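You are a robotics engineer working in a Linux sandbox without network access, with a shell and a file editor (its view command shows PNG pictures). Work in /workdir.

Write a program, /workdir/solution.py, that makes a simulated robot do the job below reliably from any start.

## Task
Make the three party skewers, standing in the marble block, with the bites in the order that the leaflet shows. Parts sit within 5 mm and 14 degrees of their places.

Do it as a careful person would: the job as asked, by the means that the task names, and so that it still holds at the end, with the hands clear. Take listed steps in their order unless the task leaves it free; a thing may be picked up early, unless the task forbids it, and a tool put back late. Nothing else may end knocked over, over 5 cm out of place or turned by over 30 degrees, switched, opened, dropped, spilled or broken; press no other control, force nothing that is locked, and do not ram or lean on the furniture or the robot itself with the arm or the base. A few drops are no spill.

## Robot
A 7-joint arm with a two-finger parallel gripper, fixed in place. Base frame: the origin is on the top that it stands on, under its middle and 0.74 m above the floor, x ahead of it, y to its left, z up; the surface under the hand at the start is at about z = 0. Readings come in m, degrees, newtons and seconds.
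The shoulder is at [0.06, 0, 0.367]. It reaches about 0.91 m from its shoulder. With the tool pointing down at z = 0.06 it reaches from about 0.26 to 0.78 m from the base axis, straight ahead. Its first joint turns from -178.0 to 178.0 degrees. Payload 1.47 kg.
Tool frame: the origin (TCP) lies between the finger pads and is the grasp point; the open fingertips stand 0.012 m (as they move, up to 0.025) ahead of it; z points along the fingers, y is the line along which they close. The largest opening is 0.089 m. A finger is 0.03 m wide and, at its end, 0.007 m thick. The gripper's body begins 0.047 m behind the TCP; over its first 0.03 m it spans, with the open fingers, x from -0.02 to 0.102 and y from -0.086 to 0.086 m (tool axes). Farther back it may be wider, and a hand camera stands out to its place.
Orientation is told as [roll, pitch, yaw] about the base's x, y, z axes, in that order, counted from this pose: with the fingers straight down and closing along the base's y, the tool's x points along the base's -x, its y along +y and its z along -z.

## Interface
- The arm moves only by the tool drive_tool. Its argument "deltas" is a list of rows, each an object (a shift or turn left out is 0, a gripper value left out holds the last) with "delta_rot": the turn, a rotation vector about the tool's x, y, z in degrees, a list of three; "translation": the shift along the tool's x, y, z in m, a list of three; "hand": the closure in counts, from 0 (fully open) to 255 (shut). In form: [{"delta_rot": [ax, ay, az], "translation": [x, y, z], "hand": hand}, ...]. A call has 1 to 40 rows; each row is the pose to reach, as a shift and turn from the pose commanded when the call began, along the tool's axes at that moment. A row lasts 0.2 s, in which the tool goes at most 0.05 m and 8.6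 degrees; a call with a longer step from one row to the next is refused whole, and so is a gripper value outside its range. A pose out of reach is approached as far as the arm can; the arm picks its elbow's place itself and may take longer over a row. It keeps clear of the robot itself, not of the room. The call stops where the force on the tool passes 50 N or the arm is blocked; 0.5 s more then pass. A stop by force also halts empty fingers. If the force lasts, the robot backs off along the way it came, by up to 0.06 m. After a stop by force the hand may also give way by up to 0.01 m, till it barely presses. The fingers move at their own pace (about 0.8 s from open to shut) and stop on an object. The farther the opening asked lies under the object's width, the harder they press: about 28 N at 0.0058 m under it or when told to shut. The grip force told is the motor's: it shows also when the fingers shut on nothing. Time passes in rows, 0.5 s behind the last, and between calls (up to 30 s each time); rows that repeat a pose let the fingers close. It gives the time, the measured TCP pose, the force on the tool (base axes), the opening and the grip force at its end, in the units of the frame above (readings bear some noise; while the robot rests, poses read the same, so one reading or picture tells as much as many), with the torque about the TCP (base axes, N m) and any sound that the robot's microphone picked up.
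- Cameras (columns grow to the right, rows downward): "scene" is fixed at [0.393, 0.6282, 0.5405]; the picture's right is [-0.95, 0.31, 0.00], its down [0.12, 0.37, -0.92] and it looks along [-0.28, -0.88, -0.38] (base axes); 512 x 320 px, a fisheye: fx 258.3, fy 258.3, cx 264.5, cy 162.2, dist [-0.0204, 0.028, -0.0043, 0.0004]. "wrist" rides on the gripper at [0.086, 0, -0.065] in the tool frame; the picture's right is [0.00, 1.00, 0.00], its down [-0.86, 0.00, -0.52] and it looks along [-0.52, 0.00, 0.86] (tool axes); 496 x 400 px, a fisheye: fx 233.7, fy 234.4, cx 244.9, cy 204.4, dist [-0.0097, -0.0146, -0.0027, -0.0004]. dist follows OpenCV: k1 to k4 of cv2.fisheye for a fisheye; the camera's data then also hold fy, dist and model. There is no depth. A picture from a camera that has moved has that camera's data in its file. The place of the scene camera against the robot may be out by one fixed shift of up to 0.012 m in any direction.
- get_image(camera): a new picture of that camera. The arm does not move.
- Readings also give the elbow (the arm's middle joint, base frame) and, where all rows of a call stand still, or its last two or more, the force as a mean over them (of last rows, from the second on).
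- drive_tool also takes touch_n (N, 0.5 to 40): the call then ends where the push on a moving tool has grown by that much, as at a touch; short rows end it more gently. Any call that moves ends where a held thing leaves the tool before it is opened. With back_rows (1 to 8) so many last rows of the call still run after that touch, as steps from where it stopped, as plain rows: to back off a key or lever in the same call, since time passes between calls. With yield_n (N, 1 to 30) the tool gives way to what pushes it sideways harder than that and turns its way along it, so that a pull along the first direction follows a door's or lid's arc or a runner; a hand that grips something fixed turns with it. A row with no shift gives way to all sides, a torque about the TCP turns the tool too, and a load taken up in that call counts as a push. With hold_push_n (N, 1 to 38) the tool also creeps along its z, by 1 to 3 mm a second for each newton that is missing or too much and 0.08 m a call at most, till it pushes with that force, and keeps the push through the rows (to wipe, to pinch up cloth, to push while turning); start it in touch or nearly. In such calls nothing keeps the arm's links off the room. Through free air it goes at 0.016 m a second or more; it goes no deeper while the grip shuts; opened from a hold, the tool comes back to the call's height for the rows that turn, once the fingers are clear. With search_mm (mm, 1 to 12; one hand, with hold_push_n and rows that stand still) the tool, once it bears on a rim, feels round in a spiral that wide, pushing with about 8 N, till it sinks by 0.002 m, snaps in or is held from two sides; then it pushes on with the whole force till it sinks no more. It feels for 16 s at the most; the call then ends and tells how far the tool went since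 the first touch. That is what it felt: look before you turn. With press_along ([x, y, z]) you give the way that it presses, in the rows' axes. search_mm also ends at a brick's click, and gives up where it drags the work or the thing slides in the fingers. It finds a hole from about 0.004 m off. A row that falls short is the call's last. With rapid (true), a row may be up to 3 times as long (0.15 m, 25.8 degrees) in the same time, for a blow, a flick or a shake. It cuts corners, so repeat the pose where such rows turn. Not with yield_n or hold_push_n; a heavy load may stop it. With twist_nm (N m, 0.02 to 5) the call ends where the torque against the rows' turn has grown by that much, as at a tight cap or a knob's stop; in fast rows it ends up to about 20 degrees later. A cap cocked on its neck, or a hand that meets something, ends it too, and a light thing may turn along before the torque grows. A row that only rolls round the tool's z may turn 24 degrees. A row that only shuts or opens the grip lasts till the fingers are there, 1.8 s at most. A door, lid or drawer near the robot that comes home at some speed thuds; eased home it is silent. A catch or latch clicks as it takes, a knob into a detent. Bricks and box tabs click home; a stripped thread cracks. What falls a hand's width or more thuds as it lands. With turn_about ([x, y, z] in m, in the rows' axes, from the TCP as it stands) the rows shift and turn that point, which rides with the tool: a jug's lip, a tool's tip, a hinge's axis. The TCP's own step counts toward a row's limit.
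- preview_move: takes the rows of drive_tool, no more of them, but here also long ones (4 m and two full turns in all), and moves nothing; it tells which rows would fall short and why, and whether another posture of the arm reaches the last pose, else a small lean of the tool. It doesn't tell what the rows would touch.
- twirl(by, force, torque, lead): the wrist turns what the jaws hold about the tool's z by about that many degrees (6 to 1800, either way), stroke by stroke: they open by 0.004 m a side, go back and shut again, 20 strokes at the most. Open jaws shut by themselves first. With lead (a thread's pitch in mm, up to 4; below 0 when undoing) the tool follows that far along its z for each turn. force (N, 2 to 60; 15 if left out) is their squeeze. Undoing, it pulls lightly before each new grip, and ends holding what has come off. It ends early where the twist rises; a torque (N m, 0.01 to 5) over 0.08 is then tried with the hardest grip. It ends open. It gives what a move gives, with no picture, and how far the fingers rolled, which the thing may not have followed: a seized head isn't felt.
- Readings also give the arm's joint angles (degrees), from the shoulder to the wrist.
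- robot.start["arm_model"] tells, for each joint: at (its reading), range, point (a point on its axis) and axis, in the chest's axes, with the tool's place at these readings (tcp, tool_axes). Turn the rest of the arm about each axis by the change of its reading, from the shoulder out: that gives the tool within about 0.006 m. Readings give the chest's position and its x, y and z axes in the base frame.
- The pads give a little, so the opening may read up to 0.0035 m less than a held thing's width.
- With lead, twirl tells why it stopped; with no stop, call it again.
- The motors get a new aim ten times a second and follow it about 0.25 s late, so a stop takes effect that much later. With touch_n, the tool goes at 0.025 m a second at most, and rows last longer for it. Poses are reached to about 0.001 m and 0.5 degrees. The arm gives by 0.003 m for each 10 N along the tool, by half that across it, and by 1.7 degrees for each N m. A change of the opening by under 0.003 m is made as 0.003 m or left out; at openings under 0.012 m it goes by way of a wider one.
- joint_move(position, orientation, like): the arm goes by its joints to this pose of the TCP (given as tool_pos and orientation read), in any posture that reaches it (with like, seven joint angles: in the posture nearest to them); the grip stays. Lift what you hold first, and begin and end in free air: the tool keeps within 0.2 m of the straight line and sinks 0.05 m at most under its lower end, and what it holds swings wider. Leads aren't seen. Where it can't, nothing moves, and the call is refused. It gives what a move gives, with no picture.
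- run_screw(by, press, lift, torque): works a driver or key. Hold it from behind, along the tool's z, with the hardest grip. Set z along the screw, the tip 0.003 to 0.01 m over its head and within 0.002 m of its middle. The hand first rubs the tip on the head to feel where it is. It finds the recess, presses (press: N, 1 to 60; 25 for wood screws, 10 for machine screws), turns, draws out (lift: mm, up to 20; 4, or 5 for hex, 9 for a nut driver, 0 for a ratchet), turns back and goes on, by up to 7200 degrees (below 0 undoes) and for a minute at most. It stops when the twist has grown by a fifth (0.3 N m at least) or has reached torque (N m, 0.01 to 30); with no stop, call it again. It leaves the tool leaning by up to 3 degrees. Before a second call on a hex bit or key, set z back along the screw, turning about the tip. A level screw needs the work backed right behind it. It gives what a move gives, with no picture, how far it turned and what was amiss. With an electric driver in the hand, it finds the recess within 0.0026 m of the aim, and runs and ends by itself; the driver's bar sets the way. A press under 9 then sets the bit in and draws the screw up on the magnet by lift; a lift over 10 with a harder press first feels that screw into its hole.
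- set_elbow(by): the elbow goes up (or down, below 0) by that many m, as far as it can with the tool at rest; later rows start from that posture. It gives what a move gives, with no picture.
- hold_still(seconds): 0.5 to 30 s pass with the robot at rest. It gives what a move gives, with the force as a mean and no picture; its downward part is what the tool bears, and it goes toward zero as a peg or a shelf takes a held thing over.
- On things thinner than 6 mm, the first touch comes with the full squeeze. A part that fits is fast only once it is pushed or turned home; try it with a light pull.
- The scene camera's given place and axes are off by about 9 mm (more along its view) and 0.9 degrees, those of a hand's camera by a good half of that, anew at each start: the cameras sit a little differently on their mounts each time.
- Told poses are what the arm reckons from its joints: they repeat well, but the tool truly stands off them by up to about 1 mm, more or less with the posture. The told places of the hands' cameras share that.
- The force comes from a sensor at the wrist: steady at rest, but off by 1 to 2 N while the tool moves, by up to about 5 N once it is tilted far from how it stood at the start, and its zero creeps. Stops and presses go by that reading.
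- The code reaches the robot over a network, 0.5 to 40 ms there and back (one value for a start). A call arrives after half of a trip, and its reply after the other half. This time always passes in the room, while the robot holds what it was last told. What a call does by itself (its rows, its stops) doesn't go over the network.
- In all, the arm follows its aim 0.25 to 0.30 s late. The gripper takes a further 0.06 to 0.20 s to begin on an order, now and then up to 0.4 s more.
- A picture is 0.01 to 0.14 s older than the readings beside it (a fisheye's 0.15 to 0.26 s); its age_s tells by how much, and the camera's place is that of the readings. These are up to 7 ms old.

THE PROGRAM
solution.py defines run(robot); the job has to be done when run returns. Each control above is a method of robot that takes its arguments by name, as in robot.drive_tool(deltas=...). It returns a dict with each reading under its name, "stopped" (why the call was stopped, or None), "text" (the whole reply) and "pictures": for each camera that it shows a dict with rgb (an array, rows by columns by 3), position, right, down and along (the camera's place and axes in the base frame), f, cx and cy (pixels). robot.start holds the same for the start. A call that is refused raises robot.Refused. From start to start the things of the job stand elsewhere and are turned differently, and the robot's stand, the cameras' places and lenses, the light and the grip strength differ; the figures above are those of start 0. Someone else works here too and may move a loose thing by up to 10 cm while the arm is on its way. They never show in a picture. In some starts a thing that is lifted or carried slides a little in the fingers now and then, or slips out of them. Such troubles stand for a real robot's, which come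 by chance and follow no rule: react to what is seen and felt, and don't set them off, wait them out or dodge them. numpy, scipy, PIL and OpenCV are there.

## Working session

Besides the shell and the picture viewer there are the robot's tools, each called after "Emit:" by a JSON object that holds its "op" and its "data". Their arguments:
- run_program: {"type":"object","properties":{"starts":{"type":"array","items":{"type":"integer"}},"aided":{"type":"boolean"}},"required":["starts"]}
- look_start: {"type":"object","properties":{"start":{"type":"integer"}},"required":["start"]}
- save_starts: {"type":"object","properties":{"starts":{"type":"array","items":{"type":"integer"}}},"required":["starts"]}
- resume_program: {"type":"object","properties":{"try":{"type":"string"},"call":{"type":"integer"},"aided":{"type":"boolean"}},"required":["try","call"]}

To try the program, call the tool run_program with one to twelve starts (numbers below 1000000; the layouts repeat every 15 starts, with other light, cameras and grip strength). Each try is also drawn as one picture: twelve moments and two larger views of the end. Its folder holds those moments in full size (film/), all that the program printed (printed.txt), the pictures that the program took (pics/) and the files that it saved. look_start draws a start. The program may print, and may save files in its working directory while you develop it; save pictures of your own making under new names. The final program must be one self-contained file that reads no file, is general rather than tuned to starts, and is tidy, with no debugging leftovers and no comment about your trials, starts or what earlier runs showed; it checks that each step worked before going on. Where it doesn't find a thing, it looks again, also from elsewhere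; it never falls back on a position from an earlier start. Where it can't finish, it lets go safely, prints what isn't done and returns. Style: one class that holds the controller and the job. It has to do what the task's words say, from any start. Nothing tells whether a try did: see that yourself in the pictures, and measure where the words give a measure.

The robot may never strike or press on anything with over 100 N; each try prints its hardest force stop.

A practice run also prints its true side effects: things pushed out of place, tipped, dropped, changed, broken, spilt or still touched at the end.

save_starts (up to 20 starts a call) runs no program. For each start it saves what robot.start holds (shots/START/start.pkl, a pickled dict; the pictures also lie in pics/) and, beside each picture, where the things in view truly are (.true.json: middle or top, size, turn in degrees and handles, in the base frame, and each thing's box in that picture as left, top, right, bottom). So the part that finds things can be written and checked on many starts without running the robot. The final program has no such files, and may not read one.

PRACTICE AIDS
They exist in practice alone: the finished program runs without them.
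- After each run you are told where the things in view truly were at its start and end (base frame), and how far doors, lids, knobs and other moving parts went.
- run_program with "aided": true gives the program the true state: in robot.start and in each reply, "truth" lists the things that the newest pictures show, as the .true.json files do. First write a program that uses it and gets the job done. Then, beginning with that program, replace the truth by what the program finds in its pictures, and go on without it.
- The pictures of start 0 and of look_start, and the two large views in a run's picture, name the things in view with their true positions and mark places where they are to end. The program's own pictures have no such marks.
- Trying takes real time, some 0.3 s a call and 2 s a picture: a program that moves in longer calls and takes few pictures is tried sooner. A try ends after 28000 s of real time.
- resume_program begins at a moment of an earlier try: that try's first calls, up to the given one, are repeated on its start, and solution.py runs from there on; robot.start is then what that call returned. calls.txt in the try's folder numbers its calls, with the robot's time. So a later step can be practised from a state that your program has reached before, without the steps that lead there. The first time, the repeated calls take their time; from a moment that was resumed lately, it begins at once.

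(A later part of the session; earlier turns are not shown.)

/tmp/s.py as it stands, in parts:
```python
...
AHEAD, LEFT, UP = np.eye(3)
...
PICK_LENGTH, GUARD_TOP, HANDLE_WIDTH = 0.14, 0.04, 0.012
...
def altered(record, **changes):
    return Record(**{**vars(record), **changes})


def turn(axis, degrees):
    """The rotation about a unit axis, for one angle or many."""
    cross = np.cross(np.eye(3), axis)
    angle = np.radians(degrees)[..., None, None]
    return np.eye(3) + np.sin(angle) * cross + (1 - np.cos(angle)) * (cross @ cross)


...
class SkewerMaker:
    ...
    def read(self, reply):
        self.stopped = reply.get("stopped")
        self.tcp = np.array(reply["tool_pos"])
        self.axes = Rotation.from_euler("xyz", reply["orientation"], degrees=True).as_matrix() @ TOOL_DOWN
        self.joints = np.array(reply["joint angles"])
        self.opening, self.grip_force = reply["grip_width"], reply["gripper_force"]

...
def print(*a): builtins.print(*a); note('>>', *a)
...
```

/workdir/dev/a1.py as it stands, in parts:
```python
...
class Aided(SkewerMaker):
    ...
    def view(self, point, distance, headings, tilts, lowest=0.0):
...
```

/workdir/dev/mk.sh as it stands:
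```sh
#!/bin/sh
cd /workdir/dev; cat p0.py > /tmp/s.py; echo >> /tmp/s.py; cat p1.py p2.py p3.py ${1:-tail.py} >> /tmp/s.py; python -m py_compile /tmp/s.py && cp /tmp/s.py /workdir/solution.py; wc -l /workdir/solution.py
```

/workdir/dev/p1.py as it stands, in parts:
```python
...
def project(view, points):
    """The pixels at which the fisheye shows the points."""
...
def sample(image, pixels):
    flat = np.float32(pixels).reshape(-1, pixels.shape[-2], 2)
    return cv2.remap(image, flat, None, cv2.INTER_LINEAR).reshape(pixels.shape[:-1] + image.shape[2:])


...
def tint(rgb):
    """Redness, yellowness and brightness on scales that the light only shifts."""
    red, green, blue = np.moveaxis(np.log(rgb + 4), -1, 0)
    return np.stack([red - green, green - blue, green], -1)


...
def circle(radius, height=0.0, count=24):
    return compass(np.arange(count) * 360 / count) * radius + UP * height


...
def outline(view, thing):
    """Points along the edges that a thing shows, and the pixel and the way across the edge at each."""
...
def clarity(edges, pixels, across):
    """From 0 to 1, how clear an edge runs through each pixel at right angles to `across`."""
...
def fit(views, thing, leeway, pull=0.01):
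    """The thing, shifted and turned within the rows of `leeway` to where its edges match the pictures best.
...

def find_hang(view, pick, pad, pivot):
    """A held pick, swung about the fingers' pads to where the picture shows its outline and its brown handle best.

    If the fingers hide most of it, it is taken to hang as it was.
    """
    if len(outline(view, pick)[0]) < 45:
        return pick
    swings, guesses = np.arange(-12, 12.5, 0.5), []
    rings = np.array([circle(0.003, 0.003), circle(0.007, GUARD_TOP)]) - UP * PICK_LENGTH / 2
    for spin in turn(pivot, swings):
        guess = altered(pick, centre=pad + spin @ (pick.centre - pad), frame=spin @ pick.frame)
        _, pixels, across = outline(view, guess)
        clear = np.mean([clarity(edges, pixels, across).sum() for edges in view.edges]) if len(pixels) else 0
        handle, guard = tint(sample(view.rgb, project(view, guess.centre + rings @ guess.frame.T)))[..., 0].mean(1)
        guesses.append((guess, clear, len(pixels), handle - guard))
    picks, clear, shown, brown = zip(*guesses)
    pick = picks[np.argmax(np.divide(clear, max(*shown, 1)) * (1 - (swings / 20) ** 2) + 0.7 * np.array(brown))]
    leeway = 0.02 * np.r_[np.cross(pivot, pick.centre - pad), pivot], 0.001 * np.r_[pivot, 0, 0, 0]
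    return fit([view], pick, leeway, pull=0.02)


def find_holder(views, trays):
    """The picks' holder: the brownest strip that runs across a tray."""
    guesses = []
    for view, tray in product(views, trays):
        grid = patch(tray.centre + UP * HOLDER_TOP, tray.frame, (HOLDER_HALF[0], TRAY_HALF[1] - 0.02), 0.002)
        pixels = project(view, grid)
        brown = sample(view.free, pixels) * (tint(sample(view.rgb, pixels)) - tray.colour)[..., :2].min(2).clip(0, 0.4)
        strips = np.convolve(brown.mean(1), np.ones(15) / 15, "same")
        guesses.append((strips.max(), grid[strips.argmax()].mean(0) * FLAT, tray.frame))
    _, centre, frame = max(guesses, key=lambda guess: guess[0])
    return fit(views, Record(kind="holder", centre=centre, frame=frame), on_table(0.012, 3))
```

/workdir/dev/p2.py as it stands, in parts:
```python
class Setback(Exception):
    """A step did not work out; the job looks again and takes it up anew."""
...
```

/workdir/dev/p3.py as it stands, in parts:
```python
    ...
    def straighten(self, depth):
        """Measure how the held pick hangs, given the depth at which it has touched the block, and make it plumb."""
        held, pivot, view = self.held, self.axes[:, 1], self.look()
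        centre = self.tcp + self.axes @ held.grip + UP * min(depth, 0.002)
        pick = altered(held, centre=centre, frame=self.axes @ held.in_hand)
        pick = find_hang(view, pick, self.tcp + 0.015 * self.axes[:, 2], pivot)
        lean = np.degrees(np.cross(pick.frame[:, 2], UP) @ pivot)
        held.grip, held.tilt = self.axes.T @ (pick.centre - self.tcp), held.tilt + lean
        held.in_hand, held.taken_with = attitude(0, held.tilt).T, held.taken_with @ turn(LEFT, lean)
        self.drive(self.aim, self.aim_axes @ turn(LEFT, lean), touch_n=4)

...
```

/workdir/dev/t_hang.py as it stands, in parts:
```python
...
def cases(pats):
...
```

```bash
cd /workdir/runs; for d in 071*; do echo == $d; grep -E "SKEW|SWING|feel|Setback" $d/out.txt | cut -c1-170; done
```

```text
== 071_start203
  SKEW 1.0 slide 19.8
  SWING slid -19.5 lean 0.6 tilt 0.6 grip [-0.4 -0.2 76.7] true (1, array([-0.7, -0.3, 76.8]))
   feel pick depth 24.0 calls 2
  SKEW 2.5 slide 2.3
  SWING slid -3.0 lean 2.9 tilt 12.9 grip [-9.7 -0.  58.7] true (2, array([-10.8,  -0. ,  58.7]))
   feel pick depth 23.8 calls 2
  SKEW 6.2 slide 8.4
  SWING slid -8.4 lean -8.9 tilt 11.1 grip [-9.5  0.7 64.7] true (6, array([-22.8,  -0.8,  60.1]))
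  SWING slid 3.1 lean -8.5 tilt 2.6 grip [-1.8  0.9 63.6] true (15, array([-23.4,   0.1,  60.2]))
   feel pick depth 28.9 calls 14
>> Setback: the pick is not on its seat
  SKEW -2.9 slide 15.1
  SWING slid -14.1 lean -1.8 tilt -62.8 grip [50.3 -0.5 40.3] true (5, array([48.7, -0.2, 44. ]))
   feel pick depth 13.1 calls 2
== 071_start600
  SKEW 4.7 slide 4.7
  SWING slid -4.5 lean 4.2 tilt 4.2 grip [-4.   0.2 61.9] true (5, array([-5.9,  0.5, 61.9]))
   feel pick depth 24.0 calls 2
  SKEW -4.9 slide 21.5
  SWING slid -20.9 lean -5.5 tilt -5.5 grip [ 5.9  0.1 78. ] true (5, array([ 4.9, -0.2, 78.3]))
   feel pick depth 23.7 calls 2
  SKEW 2.1 slide 0.9
  SWING slid -0.6 lean 2.1 tilt 12.1 grip [-9.4  0.1 56.8] true (2, array([-10.4,   0.4,  56.1]))
   feel pick depth 24.1 calls 2
== 071_start604
>> Setback: the views of the block disagree
  SKEW 0.9 slide 2.1
  SWING slid -2.6 lean 1.9 tilt 1.9 grip [-1.1  0.1 59.6] true (2, array([-0.8, -0.3, 59.4]))
   feel pick depth 23.7 calls 8
  SKEW -3.4 slide 8.9
  SWING slid -8.7 lean -2.6 tilt -2.6 grip [ 2.4  0.1 65.8] true (3, array([ 2.5,  0.2, 66.6]))
   feel pick depth 23.8 calls 2
  SKEW 3.0 slide 4.3
  SWING slid -3.7 lean 2.9 tilt 2.9 grip [-2.1 -0.  61. ] true (2, array([-2.9, -0.4, 61. ]))
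   feel pick depth 23.9 calls 2
== 071_start607
  SKEW 4.6 slide 0.6
  SWING slid -0.9 lean 4.2 tilt 4.2 grip [-3.2  0.4 57.6] true (5, array([-3.7, -0. , 57.8]))
   feel pick depth 24.0 calls 2
  SKEW -3.9 slide 13.7
  SWING slid -14.0 lean -4.0 tilt -4.0 grip [ 4.5  0.3 70.2] true (3, array([ 3.3,  0.4, 69.9]))
   feel pick depth 24.0 calls 2
  SKEW -2.1 slide 20.5
  SWING slid -20.1 lean -2.1 tilt -2.1 grip [ 3.   0.3 77. ] true (2, array([ 1.7,  0.2, 77.5]))
   feel pick depth 24.0 calls 2
== 071_start608
  SKEW 1.4 slide 7.5
  SWING slid -7.7 lean 2.2 tilt 2.2 grip [-1.8  0.4 65.1] true (2, array([-1.9,  0.4, 65.2]))
   feel pick depth 24.2 calls 8
  SKEW 1.3 slide 2.9
  SWING slid -2.2 lean 0.7 tilt 10.7 grip [-7.8  0.5 58.7] true (1, array([-8.7,  0.5, 58.7]))
   feel pick depth 24.3 calls 8
  SKEW -1.7 slide 0.7
  SWING slid -0.7 lean -1.7 tilt 18.3 grip [-13.8   1.1  55.1] true (2, array([-14.1,   0.2,  55.2]))
  SWING slid 3.6 lean -1.8 tilt 16.5 grip [-12.    1.5  53.6] true (0, array([-14.3,   0. ,  54.9]))
  SWING slid -1.8 lean 1.3 tilt 17.8 grip [-13.5   1.9  55. ] true (2, array([-14.1,  -0.6,  54.7]))
   feel pick depth 23.9 calls 14
== 071_start610
  SKEW -7.0 slide 3.7
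  SWING slid -3.1 lean -6.1 tilt -6.1 grip [ 4.7  0.7 60. ] true (7, array([ 4.3,  0.1, 59.9]))
   feel pick depth 23.8 calls 2
  SKEW 7.5 slide 1.4
  SWING slid -0.3 lean 7.8 tilt 7.8 grip [-5.4 -0.3 57.2] true (7, array([-6.5,  1.1, 57.8]))
   feel pick depth 23.3 calls 8
  SKEW -2.8 slide 6.8
  SWING slid -6.6 lean -2.1 tilt -2.1 grip [ 2.2 -0.6 63.6] true (3, array([ 1.7, -0.2, 63.7]))
   feel pick depth 24.3 calls 2
== 071_start611
  SKEW 6.6 slide 2.6
  SWING slid -2.5 lean 6.4 tilt 6.4 grip [-4.4 -0.5 59.7] true (6, array([-5.5, -0.1, 59.3]))
   feel pick depth 23.9 calls 2
  SKEW -2.5 slide 8.6
  SWING slid -8.3 lean -2.7 tilt -2.7 grip [ 2.4 -0.7 65.3] true (3, array([ 1.7,  0.8, 65.5]))
   feel pick depth 24.2 calls 2
  SKEW 1.0 slide 2.7
  SWING slid -3.1 lean 1.6 tilt 1.6 grip [-1.3 -0.8 59.8] true (1, array([-2.1,  0.3, 59.7]))
   feel pick depth 24.2 calls 2
== 071_start8
  SKEW -1.9 slide 23.7
  SWING slid -23.8 lean -1.4 tilt -1.4 grip [ 1.4 -1.1 81. ] true (2, array([ 1.6,  0.2, 81.2]))
  SWING slid 0.3 lean 0.3 tilt -1.1 grip [ 1.1 -0.5 80.7] true (0, array([ 1.,  0., 81.]))
  SWING slid -0.1 lean 0.5 tilt -0.6 grip [ 0.9 -0.3 80.8] true (0, array([ 1.1,  0.9, 80.5]))
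   feel pick depth 23.7 calls 14
  SKEW 2.0 slide 23.6
  SWING slid -23.5 lean 1.6 tilt 11.6 grip [-13.7  -0.1  79.3] true (2, array([-13.9,  -0.1,  79.1]))
   feel pick depth 24.5 calls 2
  SKEW -1.3 slide 5.0
  SWING slid -5.1 lean -0.6 tilt 19.4 grip [-15.8  -0.6  59.5] true (1, array([-15.9,   0.1,  59.3]))
   feel pick depth 24.3 calls 2
```

```bash
cd /workdir/dev; cat > t_h7.py <<'E'
import sys
exec(open('t_hang.py').read().split('SG=1')[0])
E=[];tiles=[]
rings = np.array([circle(0.003, 0.003), circle(0.007, GUARD_TOP)]) - UP * PICK_LENGTH / 2
for d,k,tag,v,tcp,axes,h,t in cases(['071','069','070','062','064','053','04']):
    pivot=axes[:,1]; side=np.cross(pivot,UP); c=np.array(t['centre']); pad=tcp+0.015*axes[:,2]
    c0=tcp+axes@h.grip
    if h.tilt is None or (d=='069_start600' and h.tilt>80) or (d=='070_start608' and h.tilt>25): continue
    p0=altered(h,centre=c0+UP*(c[2]-c0[2]),frame=axes@h.in_hand)
    p=find_hang(v,p0,pad,pivot)
    if p is p0: continue
    lean=np.degrees(np.cross(p.frame[:,2],UP)@pivot); e=abs(lean)-t['tilt']; x=1000*side@(p.centre-c)
    handle, guard = tint(sample(v.rgb, project(v, p.centre + rings @ p.frame.T)))[..., 0].mean(1)
    bad=abs(e)>2 or abs(x)>3
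    E.append((bad,p.support,handle-guard,h.tilt))
    if bad or p.support<0.28 or handle-guard<0.12: print(bad,d,k,tag[0],round(h.tilt),round(float(lean),1),t['tilt'],round(float(x),1),'sup %.2f brown %.2f'%(p.support,handle-guard))
    if d=='071_start203' and tag=='straighten' and 10<h.tilt<25:
        im=np.uint8(v.rgb).copy(); im=cv2.resize(im,None,fx=3,fy=3,interpolation=cv2.INTER_CUBIC)
        for q in outline(v,p)[1]: cv2.circle(im,np.int32(q*3+1).tolist(),1,(0,255,0),-1)
        tiles.append(im[450:1000,500:1000])
E=np.array(E); g=E[:,0]==0
print(np.percentile(E[g,1],[0,1,5,50])*100,np.percentile(E[g,2],[0,1,5,50])*100)
cv2.imwrite('/tmp/h7.png',np.hstack(tiles)[...,::-1])
E
python t_h7.py
```

```text
True 071_start203 30 h 20 -5.9 6 -11.8 sup 0.20 brown -0.01
True 071_start203 31 s 20 -9.1 6 -14.4 sup 0.17 brown -0.00
True 071_start203 32 s 11 -8.9 15 -22.3 sup 0.16 brown -0.00
True 071_start203 52 h -61 -1.8 5 -4.5 sup 0.49 brown 0.27
True 071_start203 53 s -61 -1.7 5 -3.9 sup 0.55 brown 0.26
True 071_start608 29 h 20 -4.6 2 -3.1 sup 0.21 brown 0.11
False 071_start608 30 s 20 -1.6 2 -0.3 sup 0.30 brown 0.09
False 071_start608 32 s 16 1.3 2 -0.7 sup 0.30 brown 0.10
False 071_start8 24 h 10 1.3 2 -0.3 sup 0.42 brown 0.12
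False 071_start8 25 s 10 1.6 2 -0.3 sup 0.47 brown 0.11
False 071_start8 31 h 20 -1.0 1 -1.1 sup 0.28 brown 0.11
False 071_start8 32 s 20 -0.6 1 -0.2 sup 0.27 brown 0.08
False 069_start601 15 h 10 7.0 7 -0.3 sup 0.40 brown 0.10
False 069_start601 16 s 10 6.8 7 -0.1 sup 0.45 brown 0.10
False 070_start601 22 h 10 5.0 4 0.6 sup 0.41 brown 0.12
False 070_start601 23 s 10 4.1 4 0.7 sup 0.31 brown 0.09
True 070_start608 29 h 20 -4.8 2 -2.8 sup 0.22 brown 0.10
False 070_start608 30 s 20 -1.9 2 -0.6 sup 0.31 brown 0.11
True 070_start608 57 h -47 8.4 7 -4.0 sup 0.52 brown 0.33
True 070_start608 58 s -47 8.8 7 -4.2 sup 0.54 brown 0.26
False 041_start203 28 h 20 -0.1 0 -1.0 sup 0.28 brown 0.08
False 042_start203 28 h 20 -1.6 0 -0.5 sup 0.25 brown 0.11
False 043_start203 58 h 20 -0.8 0 -0.5 sup 0.26 brown 0.08
False 043_start203 73 h 20 -1.0 0 -0.5 sup 0.28 brown 0.09
False 045_start8 33 h 20 -0.5 0 -1.0 sup 0.26 brown 0.10
False 046_start8 33 h 20 0.3 0 -0.5 sup 0.29 brown 0.09
False 048_start8 33 h 20 -0.2 0 -0.4 sup 0.28 brown 0.09
[24.9 27.3 32.2 46.4] [ 8.   8.9 11.9 23.8]
```

View /tmp/h7.png

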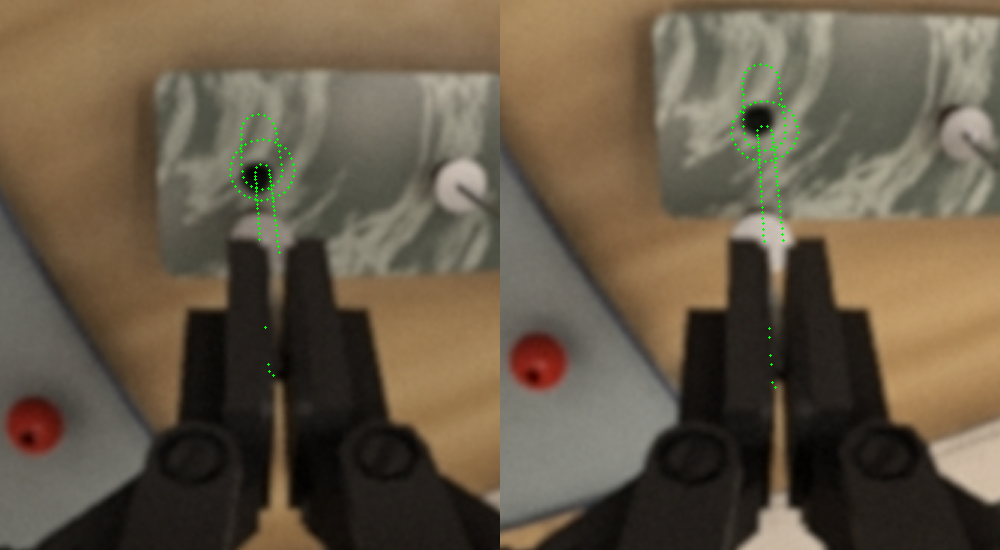

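```bash
cd /workdir/dev; python - <<'E'
s=open('p1.py').read()
a=s.index('def find_hang('); b=s.index('def find_holder(')
s=s[:a]+'''def find_hang(view, pick, pad, pivot):
    """A held pick, swung about the fingers' pads to where the picture shows its outline and its brown handle best."""
    swings, guesses = np.arange(-12, 12.5, 0.5), []
    rings = np.array([circle(0.003, 0.003), circle(0.007, GUARD_TOP)]) - UP * PICK_LENGTH / 2
    for spin in turn(pivot, swings):
        guess = altered(pick, centre=pad + spin @ (pick.centre - pad), frame=spin @ pick.frame)
        _, pixels, across = outline(view, guess)
        clear = np.mean([clarity(edges, pixels, across).sum() for edges in view.edges]) if len(pixels) else 0
        handle, guard = tint(sample(view.rgb, project(view, guess.centre + rings @ guess.frame.T)))[..., 0].mean(1)
        guesses.append((guess, clear, len(pixels), handle - guard))
    picks, clear, shown, brown = zip(*guesses)
    best = np.argmax(np.divide(clear, max(shown)) * (1 - (swings / 20) ** 2) + 0.7 * np.array(brown))
    leeway = 0.02 * np.r_[np.cross(pivot, picks[best].centre - pad), pivot], 0.001 * np.r_[pivot, 0, 0, 0]
    pick = fit([view], picks[best], leeway, pull=0.02)
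    return altered(pick, likeness=pick.support + brown[best])


'''+s[b:]
open('p1.py','w').write(s)
s=open('p3.py').read()
s=s.replace('''        """Measure how the held pick hangs, given the depth at which it has touched the block, and make it plumb."""
''','''        """Measure how the held pick hangs, given the depth at which it has touched the block, and make it plumb.

        If it is held so that the fingers hide it, only the depth counts.
        """
''')
s=s.replace('''        pick = find_hang(view, pick, self.tcp + 0.015 * self.axes[:, 2], pivot)
''','''        if len(outline(view, pick)[0]) > 45:
            pick = find_hang(view, pick, self.tcp + 0.015 * self.axes[:, 2], pivot)
            if pick.likeness < 0.27:
                raise Setback("the pick does not hang as it should")
''')
open('p3.py','w').write(s)
E
./mk.sh tail_k.py; sed -n '/def plan_set_down/,/^    def [a-z_]*(self/p' p2.py | head -50; grep -n "def release" -A22 p2.py; grep -n "def feel_grip" -A22 p2.py
```

```text
1858 /workdir/solution.py
    def plan_set_down(self):
        """Where and how to put the held thing down in the open, on a tray and upright if that can be done, or None."""
        held = self.held
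        spots = [patch(tray.centre, tray.frame, (0.06, 0.09), 0.03) for tray in self.trays]
        spots.append(patch(self.block.centre - 0.11 * self.leaflet.frame[:, 1], self.leaflet.frame, (0.09, 0.03), 0.03))
        spots = np.vstack([spot.reshape(-1, 3) for spot in spots])
        spots[:, 2] = floor_height(self.floors(), spots)
        space = distance_from(self.obstacles(), spots + UP * 0.01)
        awkward = np.abs(length((spots - self.shoulder) * FLAT) - 0.42) * 20
        awkward += 200 * np.maximum(0.055 - space, 0) + 3 * (spots[:, 2] == 0)
        spots, headings = spots[awkward.argsort()[:8]], np.arange(0, 360, 15)
        poses = [turn(UP, headings) @ held.taken_with] + [attitude(headings, lean) for lean in (0, 30)]
        if held.tilt is not None and held.kind != "pick":
            poses = [attitude(headings, lean) for lean in np.clip(held.tilt, [-50, -38], [50, 38])] + poses
        for axes in poses:
            frame, fingers = axes[0] @ held.in_hand, hand_spheres(self.opening)
            height = max(-(np.vstack(shape(held.kind)[0]) @ frame[2]).min(),
                         0.001 - ((fingers[:, :3] - held.grip) @ axes[0, 2] - fingers[:, 3]).min())
            centres, axes = np.repeat(spots + UP * height, len(axes), 0), np.tile(axes, (len(spots), 1, 1))
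            cost, joints = self.rate(centres - axes @ held.grip, axes, UP * 0.06, hand_spheres(self.opening + 0.014))
            afresh = attitude(heading_of(axes @ held.in_hand[:, 2]), -38)
            later, _ = self.rate(centres + UP * 0.02, afresh, UP * 0.06, fingers)
            best = (cost + np.minimum(later, 15) + np.arange(len(cost)) / 100).argmin()
            if cost[best] < 15:
                return Record(centre=centres[best], axes=axes[best], joints=joints[best])
        return None

    def load_spheres(self):
349:    def release(self):
350-        """Note that the held thing leaves the hand here."""
351-        self.last_contact = self.let_go_at = self.tcp + self.axes @ self.held.grip
352-        self.held, self.ruled_out = None, []
353-
354-    def feel_grip(self):
355-        """Raise a setback if the fingers have closed to where the held thing should keep them from."""
356-        held = self.held
357-        if held and (self.opening < 0.002 or self.opening < held.squeeze + 0.0007 and self.grip_force < 1):
358-            self.release()
359-            if held.kind == "pick":
360-                self.keep_out = [box(self.last_contact * FLAT, [0.08, 0.08, BLOCK_TOP + PICK_LENGTH])]
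361-            raise Setback(f"the {held.kind} is not in the fingers")
362-
363-    def false_alarm(self):
364-        """Whether the last move was stopped for a lost load that is still there."""
365-        if not self.stopped or "left the tool" not in self.stopped:
366-            return False
367-        self.aim, self.aim_axes = self.tcp, self.axes
368-        self.read(self.robot.hold_still(seconds=1.0))
369-        self.feel_grip()
370-        return True
371-
354:    def feel_grip(self):
355-        """Raise a setback if the fingers have closed to where the held thing should keep them from."""
356-        held = self.held
357-        if held and (self.opening < 0.002 or self.opening < held.squeeze + 0.0007 and self.grip_force < 1):
358-            self.release()
359-            if held.kind == "pick":
360-                self.keep_out = [box(self.last_contact * FLAT, [0.08, 0.08, BLOCK_TOP + PICK_LENGTH])]
361-            raise Setback(f"the {held.kind} is not in the fingers")
362-
363-    def false_alarm(self):
364-        """Whether the last move was stopped for a lost load that is still there."""
365-        if not self.stopped or "left the tool" not in self.stopped:
366-            return False
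367-        self.aim, self.aim_axes = self.tcp, self.axes
368-        self.read(self.robot.hold_still(seconds=1.0))
369-        self.feel_grip()
370-        return True
371-
372-    def drive(self, tcp, axes=None, step=0.02, **stops):
373-        """Move along a straight line and tell whether the end was reached."""
374-        axes = self.aim_axes if axes is None else axes
375-        for _ in range(4):
376-            shift = self.aim_axes.T @ (tcp - self.aim)
```

Emit:
{"op": "run_program", "data": {"starts": [203,23,38,53], "aided": true}}

```text
start 203: the program ran to its end; ended at 351 s after 244 calls; force stops 0; side effects: none; picture: runs/072_start203/film.png
truly, at the start (base frame, m): marble block middle [0.286, 0.146, 0.016], turned -114.0 degrees; party pick middle [0.362, 0.495, 0.074], turned -84.0 degrees; cucumber chunk middle [0.2, 0.416, 0.012], turned -84.0 degrees; mozzarella pearl middle [0.241, -0.127, 0.015], turned -85.0 degrees; pierced tomato middle [0.247, -0.193, 0.016], turned -85.0 degrees; queen olive middle [0.235, -0.061, 0.015], turned -85.0 degrees; party pick middle [0.368, 0.435, 0.074], turned -84.0 degrees; salami chunk middle [0.207, 0.351, 0.012], turned -84.0 degrees; cheddar cube middle [0.192, 0.482, 0.014], turned -84.0 degrees; cucumber chunk middle [0.291, 0.36, 0.012], turned -84.0 degrees; pierced tomato middle [0.325, -0.053, 0.016], turned -85.0 degrees; party pick middle [0.375, 0.376, 0.074], turned -84.0 degrees; cheddar cube middle [0.284, 0.426, 0.014], turned -84.0 degrees; salami chunk middle [0.277, 0.492, 0.012], turned -84.0 degrees; mozzarella pearl middle [0.336, -0.185, 0.015], turned -85.0 degrees; queen olive middle [0.331, -0.119, 0.015], turned -85.0 degrees
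truly, at the end (base frame, m): marble block middle [0.286, 0.146, 0.016], turned -114.0 degrees; party pick middle [0.257, 0.082, 0.078], turned 173.0 degrees; cucumber chunk middle [0.2, 0.416, 0.012], turned -84.0 degrees; mozzarella pearl middle [0.241, -0.127, 0.015], turned -85.0 degrees; pierced tomato middle [0.247, -0.193, 0.016], turned -85.0 degrees; queen olive middle [0.235, -0.061, 0.015], turned -85.0 degrees; party pick middle [0.286, 0.146, 0.078], turned -62.0 degrees; salami chunk middle [0.207, 0.351, 0.012], turned -84.0 degrees; cheddar cube middle [0.192, 0.482, 0.014], turned -84.0 degrees; cucumber chunk middle [0.291, 0.36, 0.012], turned -84.0 degrees; pierced tomato middle [0.325, -0.053, 0.016], turned -85.0 degrees; party pick middle [0.314, 0.21, 0.078], turned 119.0 degrees; cheddar cube middle [0.284, 0.426, 0.014], turned -84.0 degrees; salami chunk middle [0.277, 0.492, 0.012], turned -84.0 degrees; mozzarella pearl middle [0.336, -0.185, 0.015], turned -85.0 degrees; queen olive middle [0.331, -0.119, 0.015], turned -85.0 degrees
Setback: the pick does not hang as it should

start 23: the program ran to its end; ended at 184 s after 139 calls; force stops 0; side effects: none; picture: runs/072_start23/film.png
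truly, at the start (base frame, m): marble block middle [0.286, 0.146, 0.016], turned -114.0 degrees; party pick middle [0.362, 0.495, 0.074], turned -84.0 degrees; cucumber chunk middle [0.2, 0.416, 0.012], turned -84.0 degrees; mozzarella pearl middle [0.241, -0.127, 0.015], turned -85.0 degrees; pierced tomato middle [0.247, -0.193, 0.016], turned -85.0 degrees; queen olive middle [0.235, -0.061, 0.015], turned -85.0 degrees; party pick middle [0.368, 0.435, 0.074], turned -84.0 degrees; salami chunk middle [0.207, 0.351, 0.012], turned -84.0 degrees; cheddar cube middle [0.192, 0.482, 0.014], turned -84.0 degrees; cucumber chunk middle [0.291, 0.36, 0.012], turned -84.0 degrees; pierced tomato middle [0.325, -0.053, 0.016], turned -85.0 degrees; party pick middle [0.375, 0.376, 0.074], turned -84.0 degrees; cheddar cube middle [0.284, 0.426, 0.014], turned -84.0 degrees; salami chunk middle [0.277, 0.492, 0.012], turned -84.0 degrees; mozzarella pearl middle [0.336, -0.185, 0.015], turned -85.0 degrees; queen olive middle [0.331, -0.119, 0.015], turned -85.0 degrees
truly, at the end (base frame, m): marble block middle [0.286, 0.146, 0.016], turned -114.0 degrees; party pick middle [0.257, 0.082, 0.078], turned -62.0 degrees; cucumber chunk middle [0.2, 0.416, 0.012], turned -84.0 degrees; mozzarella pearl middle [0.241, -0.127, 0.015], turned -85.0 degrees; pierced tomato middle [0.247, -0.193, 0.016], turned -85.0 degrees; queen olive middle [0.235, -0.061, 0.015], turned -85.0 degrees; party pick middle [0.285, 0.146, 0.078], turned -62.0 degrees; salami chunk middle [0.207, 0.351, 0.012], turned -84.0 degrees; cheddar cube middle [0.192, 0.482, 0.014], turned -84.0 degrees; cucumber chunk middle [0.292, 0.36, 0.012], turned -84.0 degrees; pierced tomato middle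 [0.325, -0.053, 0.016], turned -85.0 degrees; party pick middle [0.314, 0.21, 0.078], turned -62.0 degrees; cheddar cube middle [0.284, 0.426, 0.014], turned -84.0 degrees; salami chunk middle [0.277, 0.492, 0.012], turned -84.0 degrees; mozzarella pearl middle [0.336, -0.185, 0.015], turned -85.0 degrees; queen olive middle [0.331, -0.119, 0.015], turned -85.0 degrees

start 38: the program ran to its end; ended at 187 s after 135 calls; force stops 0; side effects: none; picture: runs/072_start38/film.png
truly, at the start (base frame, m): marble block middle [0.286, 0.146, 0.016], turned -114.0 degrees; party pick middle [0.362, 0.495, 0.074], turned -84.0 degrees; cucumber chunk middle [0.2, 0.416, 0.012], turned -84.0 degrees; mozzarella pearl middle [0.241, -0.127, 0.015], turned -85.0 degrees; pierced tomato middle [0.247, -0.193, 0.016], turned -85.0 degrees; queen olive middle [0.235, -0.061, 0.015], turned -85.0 degrees; party pick middle [0.368, 0.435, 0.074], turned -84.0 degrees; salami chunk middle [0.207, 0.351, 0.012], turned -84.0 degrees; cheddar cube middle [0.192, 0.482, 0.014], turned -84.0 degrees; cucumber chunk middle [0.291, 0.36, 0.012], turned -84.0 degrees; pierced tomato middle [0.325, -0.053, 0.016], turned -85.0 degrees; party pick middle [0.375, 0.376, 0.074], turned -84.0 degrees; cheddar cube middle [0.284, 0.426, 0.014], turned -84.0 degrees; salami chunk middle [0.277, 0.492, 0.012], turned -84.0 degrees; mozzarella pearl middle [0.336, -0.185, 0.015], turned -85.0 degrees; queen olive middle [0.331, -0.119, 0.015], turned -85.0 degrees
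truly, at the end (base frame, m): marble block middle [0.286, 0.146, 0.016], turned -114.0 degrees; party pick middle [0.258, 0.082, 0.078], turned -62.0 degrees; cucumber chunk middle [0.2, 0.416, 0.012], turned -84.0 degrees; mozzarella pearl middle [0.241, -0.127, 0.015], turned -85.0 degrees; pierced tomato middle [0.247, -0.193, 0.016], turned -85.0 degrees; queen olive middle [0.235, -0.061, 0.015], turned -85.0 degrees; party pick middle [0.286, 0.146, 0.078], turned -62.0 degrees; salami chunk middle [0.207, 0.351, 0.012], turned -84.0 degrees; cheddar cube middle [0.192, 0.482, 0.014], turned -84.0 degrees; cucumber chunk middle [0.291, 0.36, 0.012], turned -84.0 degrees; pierced tomato middle [0.325, -0.053, 0.016], turned -85.0 degrees; party pick middle [0.314, 0.21, 0.078], turned -61.0 degrees; cheddar cube middle [0.284, 0.426, 0.014], turned -84.0 degrees; salami chunk middle [0.277, 0.492, 0.012], turned -84.0 degrees; mozzarella pearl middle [0.336, -0.185, 0.015], turned -85.0 degrees; queen olive middle [0.331, -0.119, 0.015], turned -85.0 degrees

start 53: the program ran to its end; ended at 188 s after 138 calls; force stops 0; side effects: none; picture: runs/072_start53/film.png
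truly, at the start (base frame, m): marble block middle [0.286, 0.146, 0.016], turned -114.0 degrees; party pick middle [0.362, 0.495, 0.074], turned -84.0 degrees; cucumber chunk middle [0.2, 0.416, 0.012], turned -84.0 degrees; mozzarella pearl middle [0.241, -0.127, 0.015], turned -85.0 degrees; pierced tomato middle [0.247, -0.193, 0.016], turned -85.0 degrees; queen olive middle [0.235, -0.061, 0.015], turned -85.0 degrees; party pick middle [0.368, 0.435, 0.074], turned -84.0 degrees; salami chunk middle [0.207, 0.351, 0.012], turned -84.0 degrees; cheddar cube middle [0.192, 0.482, 0.014], turned -84.0 degrees; cucumber chunk middle [0.291, 0.36, 0.012], turned -84.0 degrees; pierced tomato middle [0.325, -0.053, 0.016], turned -85.0 degrees; party pick middle [0.375, 0.376, 0.074], turned -84.0 degrees; cheddar cube middle [0.284, 0.426, 0.014], turned -84.0 degrees; salami chunk middle [0.277, 0.492, 0.012], turned -84.0 degrees; mozzarella pearl middle [0.336, -0.185, 0.015], turned -85.0 degrees; queen olive middle [0.331, -0.119, 0.015], turned -85.0 degrees
truly, at the end (base frame, m): marble block middle [0.286, 0.146, 0.016], turned -114.0 degrees; party pick middle [0.257, 0.082, 0.078], turned -61.0 degrees; cucumber chunk middle [0.2, 0.416, 0.012], turned -84.0 degrees; mozzarella pearl middle [0.241, -0.127, 0.015], turned -85.0 degrees; pierced tomato middle [0.247, -0.193, 0.016], turned -85.0 degrees; queen olive middle [0.235, -0.061, 0.015], turned -85.0 degrees; party pick middle [0.286, 0.146, 0.078], turned -61.0 degrees; salami chunk middle [0.207, 0.351, 0.012], turned -84.0 degrees; cheddar cube middle [0.192, 0.482, 0.014], turned -84.0 degrees; cucumber chunk middle [0.292, 0.36, 0.012], turned -84.0 degrees; pierced tomato middle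 [0.325, -0.053, 0.016], turned -85.0 degrees; party pick middle [0.314, 0.21, 0.078], turned -61.0 degrees; cheddar cube middle [0.284, 0.426, 0.014], turned -84.0 degrees; salami chunk middle [0.277, 0.492, 0.012], turned -84.0 degrees; mozzarella pearl middle [0.336, -0.185, 0.015], turned -85.0 degrees; queen olive middle [0.331, -0.119, 0.015], turned -85.0 degrees
```

```bash
cd /workdir/dev; ./mk.sh; awk 'length>120{print FILENAME": "FNR}' ../solution.py; python -m pyflakes ../solution.py 2>&1 | head; python - <<'E'
import re,ast
s=open('/workdir/solution.py').read(); t=ast.parse(s)
names=set()
for n in ast.walk(t):
    if isinstance(n,(ast.FunctionDef,ast.ClassDef)): names.add(n.name)
    if isinstance(n,ast.Name) and isinstance(n.ctx,ast.Store): names.add(n.id)
    if isinstance(n,ast.Attribute) and isinstance(n.ctx,ast.Store): names.add(n.attr)
print([n for n in names if len(re.findall(r'\b'+n+r'\b',s))<2])
E
cp ../solution.py final_073.py; cat p2.py | sed -n 1,260p
```

```text
1754 /workdir/solution.py
python3.13: No module named pyflakes
['__init__']


class Setback(Exception):
    """A step did not work out; the job looks again and takes it up anew."""


class SkewerMaker:
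    """The controller and the job: what is known of the room, how the arm gets about in it, and the steps."""

    def __init__(self, robot):
        self.robot = robot
        model, chest = robot.start["arm_model"], np.array(robot.start["chest position"])
        self.joint_axes = np.array(model["axis"]) / length(model["axis"])[:, None]
        self.joint_points = np.array(model["point"]) + chest
        self.joint_zero, self.joint_range = np.array(model["at"]), np.array(model["range"])
        self.zero_tcp = np.array(model["tcp"]) + chest
        self.zero_axes = Rotation.from_matrix(np.array(model["tool_axes"]).T).as_matrix()
        self.shoulder = self.joint_points[0]
        self.read(robot.start)
        self.aim, self.aim_axes = self.tcp, self.axes
        self.random, self.attempt = np.random.default_rng(0), 0
        self.mount, self.white, self.veins, self.recipe = np.zeros(6), None, None, None
        self.block = self.leaflet = self.holder = self.held = self.last_contact = self.let_go_at = None
        self.trays, self.loose, self.keep_out, self.ruled_out, self.missed = [], [], [], [], []
        self.skewers = [[], [], []]

    # The room

    def hole(self, slot):
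        return self.block.centre + self.block.frame[:, 0] * HOLE_PITCH * (slot - 1)

    def stack_top(self, slot):
        return HOLE_FLOOR + GUARD_TOP + sum(SIZES[kind][1] for kind in self.skewers[slot][1:])

    def seat(self, kind, slot):
        """Where the middle of the next thing for a slot is to end."""
        return self.hole(slot) + UP * ((HOLE_FLOOR if kind == "pick" else self.stack_top(slot)) + SIZES[kind][1] / 2)

    def sockets(self):
        """Where the foot of a pick is that stands in the holder or in a free hole of the block."""
        middle, pitch = self.holder.centre + UP * TRAY_FLOOR, self.holder.frame[:, 0] * HOLDER_PITCH
        free = [self.hole(slot) + UP * HOLE_FLOOR for slot in range(3) if not self.skewers[slot]]
        return np.array([middle - pitch, middle, middle + pitch] + free)

    def floors(self):
        """Boxes whose tops things can lie on, the highest first."""
        parts = [(self.block, BLOCK_HALF, BLOCK_TOP), (self.holder, HOLDER_HALF, HOLDER_TOP)]
        parts += [(tray, TRAY_HALF, TRAY_FLOOR) for tray in self.trays]
        return [box(part.centre * FLAT, half * FLAT + UP * top, part.frame) for part, half, top in parts if part]

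    def rims(self):
        return [box(tray.centre + tray.frame @ (side * way * (TRAY_HALF - 0.004)),
                    TRAY_HALF * (1 - way) + 0.004 * way + UP * TRAY_RIM, tray.frame)
                for tray in self.trays for way in (AHEAD, LEFT) for side in (1, -1)]

    def fixtures(self):
        """Boxes round the robot's stand, the leaflet, the walls and the shelf; an unplaced shelf may be on any side."""
        found = [box([0, 0.0345, 0.085], [0.138, 0.173, 0.017]), box([0, 0.02, 0.035], [0.12, 0.14, 0.04]),
                 box([-0.105, 0.167, 0.5], [0.035, 0.035, 0.5]), box(self.shoulder * [1, 1, 0.7], [0.058, 0.058, 0.18])]
        if self.leaflet:
            foot, flat = self.leaflet.centre, self.leaflet.frame
            slope = flat @ turn(AHEAD, LEAFLET_SLOPE)
            found += [box(foot + slope @ [0, 0.155, -0.029], [0.213, 0.155, 0.03], slope),
                      box(foot + flat @ [0, 0.15, 0.1], [0.22, 0.06, 0.1], flat),
                      box(foot + flat @ [0, 1.195, 0], [3, 1, 2], flat),
                      box(foot + flat @ [1.66, 0, 0], [1, 3, 2], flat),
                      box(foot + flat @ [0, 0.85, 1.2], [3, 1, 0.5], flat)]
        else:
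            found += [box(compass(side) * 1.25 + UP * 1.2, [1, 3, 0.5], turn(UP, side)) for side in range(0, 360, 90)]
        return found

    def skewer_boxes(self, skip=None):
        return [box(self.hole(slot), [half, half, top], self.block.frame)
                for slot in range(3) if self.skewers[slot] and slot is not skip
                for half, top in ((0.004, PICK_TIP), (0.015, self.stack_top(slot)))]

    def obstacles(self, skip=None):
        """Boxes round all that stands in the room but `skip`, a thing or a slot."""
        found = self.fixtures() + self.rims() + self.keep_out + self.skewer_boxes(skip)
        found += [floor for floor in self.floors() if floor[1][2] > TRAY_FLOOR]
        return found + [bounds(thing) for thing in self.loose if thing is not skip]

    # Kinematics and planning

    def forward(self, joints):
        axes, shift = np.tile(np.eye(3), (len(joints), 1, 1)), np.zeros((len(joints), 3))
        points, pivots = [], []
        for j in range(7):
            points.append(axes @ self.joint_points[j] + shift)
            pivots.append(axes @ self.joint_axes[j])
            axes = axes @ turn(self.joint_axes[j], joints[:, j] - self.joint_zero[j])
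            shift = points[-1] - axes @ self.joint_points[j]
        return axes @ self.zero_tcp + shift, axes @ self.zero_axes, np.stack(points, 1), np.stack(pivots, 1)

    def inverse(self, tcp, axes, joints=None):
        """Joint angles for many poses at once, elbow up, and whether each pose is reached."""
        steps = 10
        if joints is None:
            bearing = heading_of(tcp - 0.25 * axes[:, :, 2] - self.shoulder)
            joints, steps = np.tile([0.0, 20, 0, 120, 0, 50, 0], (len(tcp), 1)), 24
            joints[:, 0] = bearing
            joints[:, 6] = wrap(bearing - heading_of(axes[:, :, 1]) - 90)
        for left in range(steps, 0, -1):
            now, now_axes, points, pivots = self.forward(joints)
            error = np.c_[tcp - now, 0.1 * np.cross(now_axes, axes, axis=1).sum(2)]
            effect = np.concatenate([np.cross(pivots, now[:, None] - points), 0.2 * pivots], 2)
            solve = effect @ np.linalg.inv(effect.swapaxes(1, 2) @ effect + 2e-5 * np.eye(6))
            change = -0.3 * (left > 10) * np.radians(joints) * (np.arange(7) == 2)
            change += np.einsum("nij,nj->ni", solve, error - np.einsum("nij,ni->nj", effect, change))
            change /= np.maximum(1, np.abs(change).max(1) / 0.3)[:, None]
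            joints = np.clip(joints + np.degrees(change), *self.joint_range.T)
        return joints, length(error) < 3e-4

    def clearance(self, joints, spheres, obstacles, fingers_low=False):
        """Least distance of the hand and forearm from the table and the obstacles, for many postures."""
        tcp, axes, points, _ = self.forward(joints)
        hand = tcp[:, None] + spheres[..., :3] @ axes.swapaxes(1, 2)
        forearm = np.linspace(points[:, 3], points[:, 4], 4, axis=1)
        gaps = []
        for centres, radii in ((hand, spheres[..., 3]), (forearm, np.array([0.05, 0.055, 0.055, 0.05]))):
            over_table = np.where(fingers_low & (radii < 0.012), 1.0, centres[..., 2] - TRAY_RIM)
            gaps.append((np.minimum(over_table, distance_from(obstacles, centres)) - radii).min(1))
        return np.minimum(*gaps)

    def rate(self, tcp, axes, rise, spheres, skip=None):
        """Cost (infinite if unfit) and upper posture of straight strokes that end at the given poses."""
        upper, reached = self.inverse(tcp + rise, axes)
        cost, joints, obstacles = np.where(reached, 0.0, np.inf), upper.copy(), self.obstacles(skip)
        spheres = np.broadcast_to(spheres, (len(tcp), *spheres.shape[-2:]))
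        for part in (1, 0.8, 0.6, 0.4, 0.2, 0) if np.any(rise) else (0,):
            alive = np.isfinite(cost)
            if not alive.any():
                break
            joints[alive], reached = self.inverse((tcp + rise * part)[alive], axes[alive], joints[alive])
            posture = joints[alive]
            margin = np.minimum(posture - self.joint_range[:, 0], self.joint_range[:, 1] - posture).min(1)
            gap = self.clearance(posture, spheres[alive], obstacles, fingers_low=np.any(rise))
            strain = (np.maximum(25 - margin, 0) / 10) ** 2 + (np.maximum(0.025 - gap, 0) / 0.01) ** 2
            strain += (posture[:, 4] / 80) ** 2 + (posture[:, 2] / 20) ** 2
            strain += (np.maximum(55 - posture[:, 3], 0) / 20) ** 2 + 8 * (gap < 0.003)
            possible = reached & (margin > 6) & (posture[:, 3] > 25) & (gap > (0.0005 if np.any(rise) else 0.015))
            cost[alive] = np.maximum(cost[alive], np.where(possible, strain, np.inf))
        return cost + max(self.attempt - 1, 0) * self.random.uniform(0, 2, len(cost)), upper

    def plan_place(self, kind, slot, grip, tilt):
        """Best attitude and posture for bringing a held thing down at a slot, and how low it can be led.

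        The palm stays over the pick's tip, and the fingers over a cube, which they would turn.
        """
        swings = np.arange(0, 360, 90 if kind == "cheddar" else 15)
        axes = self.block.frame @ attitude(swings, tilt)
        low, height = self.seat(kind, slot)[2], SIZES[kind][1]
        if self.skewers[slot][-1:] == ["cheddar"]:
            fingers = hand_spheres(0)
            low = max(low, self.stack_top(slot) - ((fingers[:, :3] - grip) @ axes[0, 2] - fingers[:, 3]).min())
        if kind != "pick" and abs(grip[0] + (grip[2] - PALM) * np.tan(np.radians(tilt))) < 0.03:
            low = max(low, PICK_TIP - (grip[2] - PALM - 0.006) / np.cos(np.radians(tilt)))
        top = (BLOCK_TOP + 0.04 if kind == "pick" else PICK_TIP + 0.024) + height / 2
        for low in np.linspace(low, low if kind == "pick" else max(low, PICK_TIP - height), 3):
            cost, joints = self.rate(self.hole(slot) + UP * low - axes @ grip, axes, UP * (top - low),
                                     hand_spheres(SIZES[kind][0] + 0.012), slot)
            if cost.min() < 12:
                break
        cost += np.abs(wrap(swings - 90, 180)) / 20
        best = cost.argmin()
        return Record(cost=cost[best], axes=axes[best], joints=joints[best], low=low)

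    @staticmethod
    def grasp(thing, axes, hold, floors):
        """A way of holding a thing, as deep as the table lets the fingers go, and what it costs (infinite if it slips).

        `grip` is the thing's middle in tool axes, `tilt` its lean in the hand, or None if it lies askew there.
        """
        kind, (tilt, twist), rise = thing.kind, seating(thing, axes), axes[2]
        across = -0.007 * np.clip(rise[0] / 0.5, -1, 1) if hold.across is None else hold.across
        spot, by_handle = thing.centre + thing.frame[:, 2] * hold.along, hold.along < GUARD_TOP - PICK_LENGTH / 2
        dip = min(spot[2] - floor_height(floors, spot) - 0.0018, hold.dip)
        depth = max(FINGERTIP + (dip - FINGER_HALF_WIDTH * abs(rise[0]) - across * rise[0]) / rise[2], 0.015)
        width = np.ptp(shape(kind)[0][2 if by_handle else 0] @ thing.frame.T @ axes[:, 1])
        grasp = Record(axes=axes, grip=[across, 0, depth] - axes.T @ thing.frame[:, 2] * hold.along,
                       opening=width + hold.play, squeeze=SQUEEZES[kind], tilt=None, cost=DETOUR + 10,
                       near_floor=spot[2] - floor_height(floors, spot) - dip < 0.004)
        if by_handle and twist < 8:
            grasp.squeeze = HANDLE_WIDTH / 2
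        elif twist < (8 if kind in ("pick", "tomato", "mozzarella") else 16):
            tilts = PICK_TILTS if kind == "pick" else BITE_TILTS
            grasp.tilt = tilt
            grasp.cost = twist / 2 + np.interp(tilt, list(tilts), list(tilts.values()), DETOUR, DETOUR)
        elif twist > 59 and kind != "pick":
            grasp.squeeze = SIZES[kind][1] - 0.0028
        elif kind in ROUND or kind == "cheddar" and upright(thing):
            grasp.squeeze += width - SIZES[kind][0]
        else:
            grasp.cost = np.inf
        caught_aslant = kind == "pick" and dip >= 0.004 and abs(rise[0]) * FINGER_HALF_WIDTH <= dip + 0.003
        if depth > FINGERTIP + 0.0005 and not caught_aslant:
            grasp.cost = np.inf
        return grasp

    def snags(self, thing, shifts, room):
        """Whether each of these shifts brings a thing nearer to a skewer than `room`, and nearer than it is now."""
        gaps = distance_from(self.skewer_boxes(), np.linspace(thing.centre, thing.centre + shifts))
        return gaps.min(0) < np.minimum(gaps[0], room) - 0.002

    def plan_grasp(self, thing, slot):
        """The best way to take a thing, or None; a detour costs extra, and so does a way like one that has missed."""
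        best, places, floors = Record(cost=np.inf), {}, self.floors()
        headings = heading_of(thing.frame[:, 1]) + np.arange(0, 360, 15)
        for hold, lean in product(PICK_HOLDS if thing.kind == "pick" else BITE_HOLDS, GRASP_LEANS):
            limit = best.cost - hold.cost - 2
            grasps = [self.grasp(thing, axes, hold, floors) for axes in attitude(headings, lean) if limit > 0]
            grasps = [grasp for grasp in grasps if grasp.cost < limit]
            if not grasps:
                continue
            axes = np.array([grasp.axes for grasp in grasps])
            tcp = np.array([thing.centre - grasp.axes @ grasp.grip for grasp in grasps])
            hands = np.array([hand_spheres(grasp.opening) for grasp in grasps])
            strains, postures = self.rate(tcp, axes, -0.06 * axes[:, :, 2], hands, thing)
            strains[self.snags(thing, -0.06 * axes[:, :, 2], SIZES[thing.kind][0] / 2 + 0.004)] = np.inf
            for place, pose in self.missed:
                strains += DETOUR * (length(tcp - place) < 0.03) * ((axes * pose).sum((1, 2)) > 2.7)
            for grasp, strain, joints in zip(grasps, strains, postures):
                if np.isfinite(strain) and grasp.cost < DETOUR:
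                    key = (grasp.tilt, hold.across, hold.along)
                    place = places[key] = places.get(key) or self.plan_place(thing.kind, slot, grasp.grip, grasp.tilt)
                    grasp.cost += min(place.cost + np.abs(joints - place.joints).max() / 150, DETOUR)
                grasp.cost += strain + hold.cost
                if grasp.cost < best.cost:
                    best = altered(grasp, joints=joints, rise=-0.06 * grasp.axes[:, 2])
        return best if np.isfinite(best.cost) else None

    def plan_push(self, bite, side):
        """A stroke of the shut fingers between two skewers that slides a bite there to one edge of the block."""
        frame, hand, way = self.block.frame, hand_spheres(0), side * self.block.frame[:, 1]
        along, across, up = (bite.centre - self.block.centre) @ frame
        run = BLOCK_HALF[1] - 0.005 - side * across
        if abs(along) > HOLE_PITCH or up < BLOCK_TOP or run < 0.004 or self.snags(bite, way * run, 0.01):
            return None
        rolls, swings = np.array(list(product(range(-54, 55, 6), (0, 180)))).T
        axes = frame @ turn(AHEAD, rolls) @ attitude(swings, 0)
        spheres, radii = hand[:, :3] @ axes.swapaxes(1, 2), hand[:, 3]
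        heights = BLOCK_TOP + 0.0035 - (spheres[..., 2] - radii).min(1)
        above = np.maximum(spheres[..., 2] + heights[:, None] - 2 * up + BLOCK_TOP, 0)
        leads = np.where(above < radii, spheres @ way + np.sqrt(np.abs(radii ** 2 - above ** 2)), -1).max(1)
        leads += np.ptp(np.vstack(shape(bite.kind)[0]) @ bite.frame.T @ way) / 2
        gap = self.block.centre + frame @ [np.copysign(HOLE_PITCH / 2, along), across, 0]
        starts, rises = gap - np.outer(leads + 0.006, way) + np.outer(heights, UP), -0.06 * axes[:, :, 2]
        stroke = way * (run + 0.006)
        cost, joints = self.rate(starts, axes, rises, hand)
        cost += self.rate(starts + stroke, axes, -stroke, hand)[0] + 600 * run
        best = cost.argmin()
        plan = Record(cost=cost[best], joints=joints[best], start=starts[best], rise=rises[best], stroke=stroke,
                      goal=altered(bite, centre=bite.centre + way * run))
        return plan if np.isfinite(plan.cost) else None

    def plan_set_down(self):
        """Where and how to put the held thing down in the open, on a tray and upright if that can be done, or None."""
        held = self.held
        spots = [patch(tray.centre, tray.frame, (0.06, 0.09), 0.03) for tray in self.trays]
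        spots.append(patch(self.block.centre - 0.11 * self.leaflet.frame[:, 1], self.leaflet.frame, (0.09, 0.03), 0.03))
```

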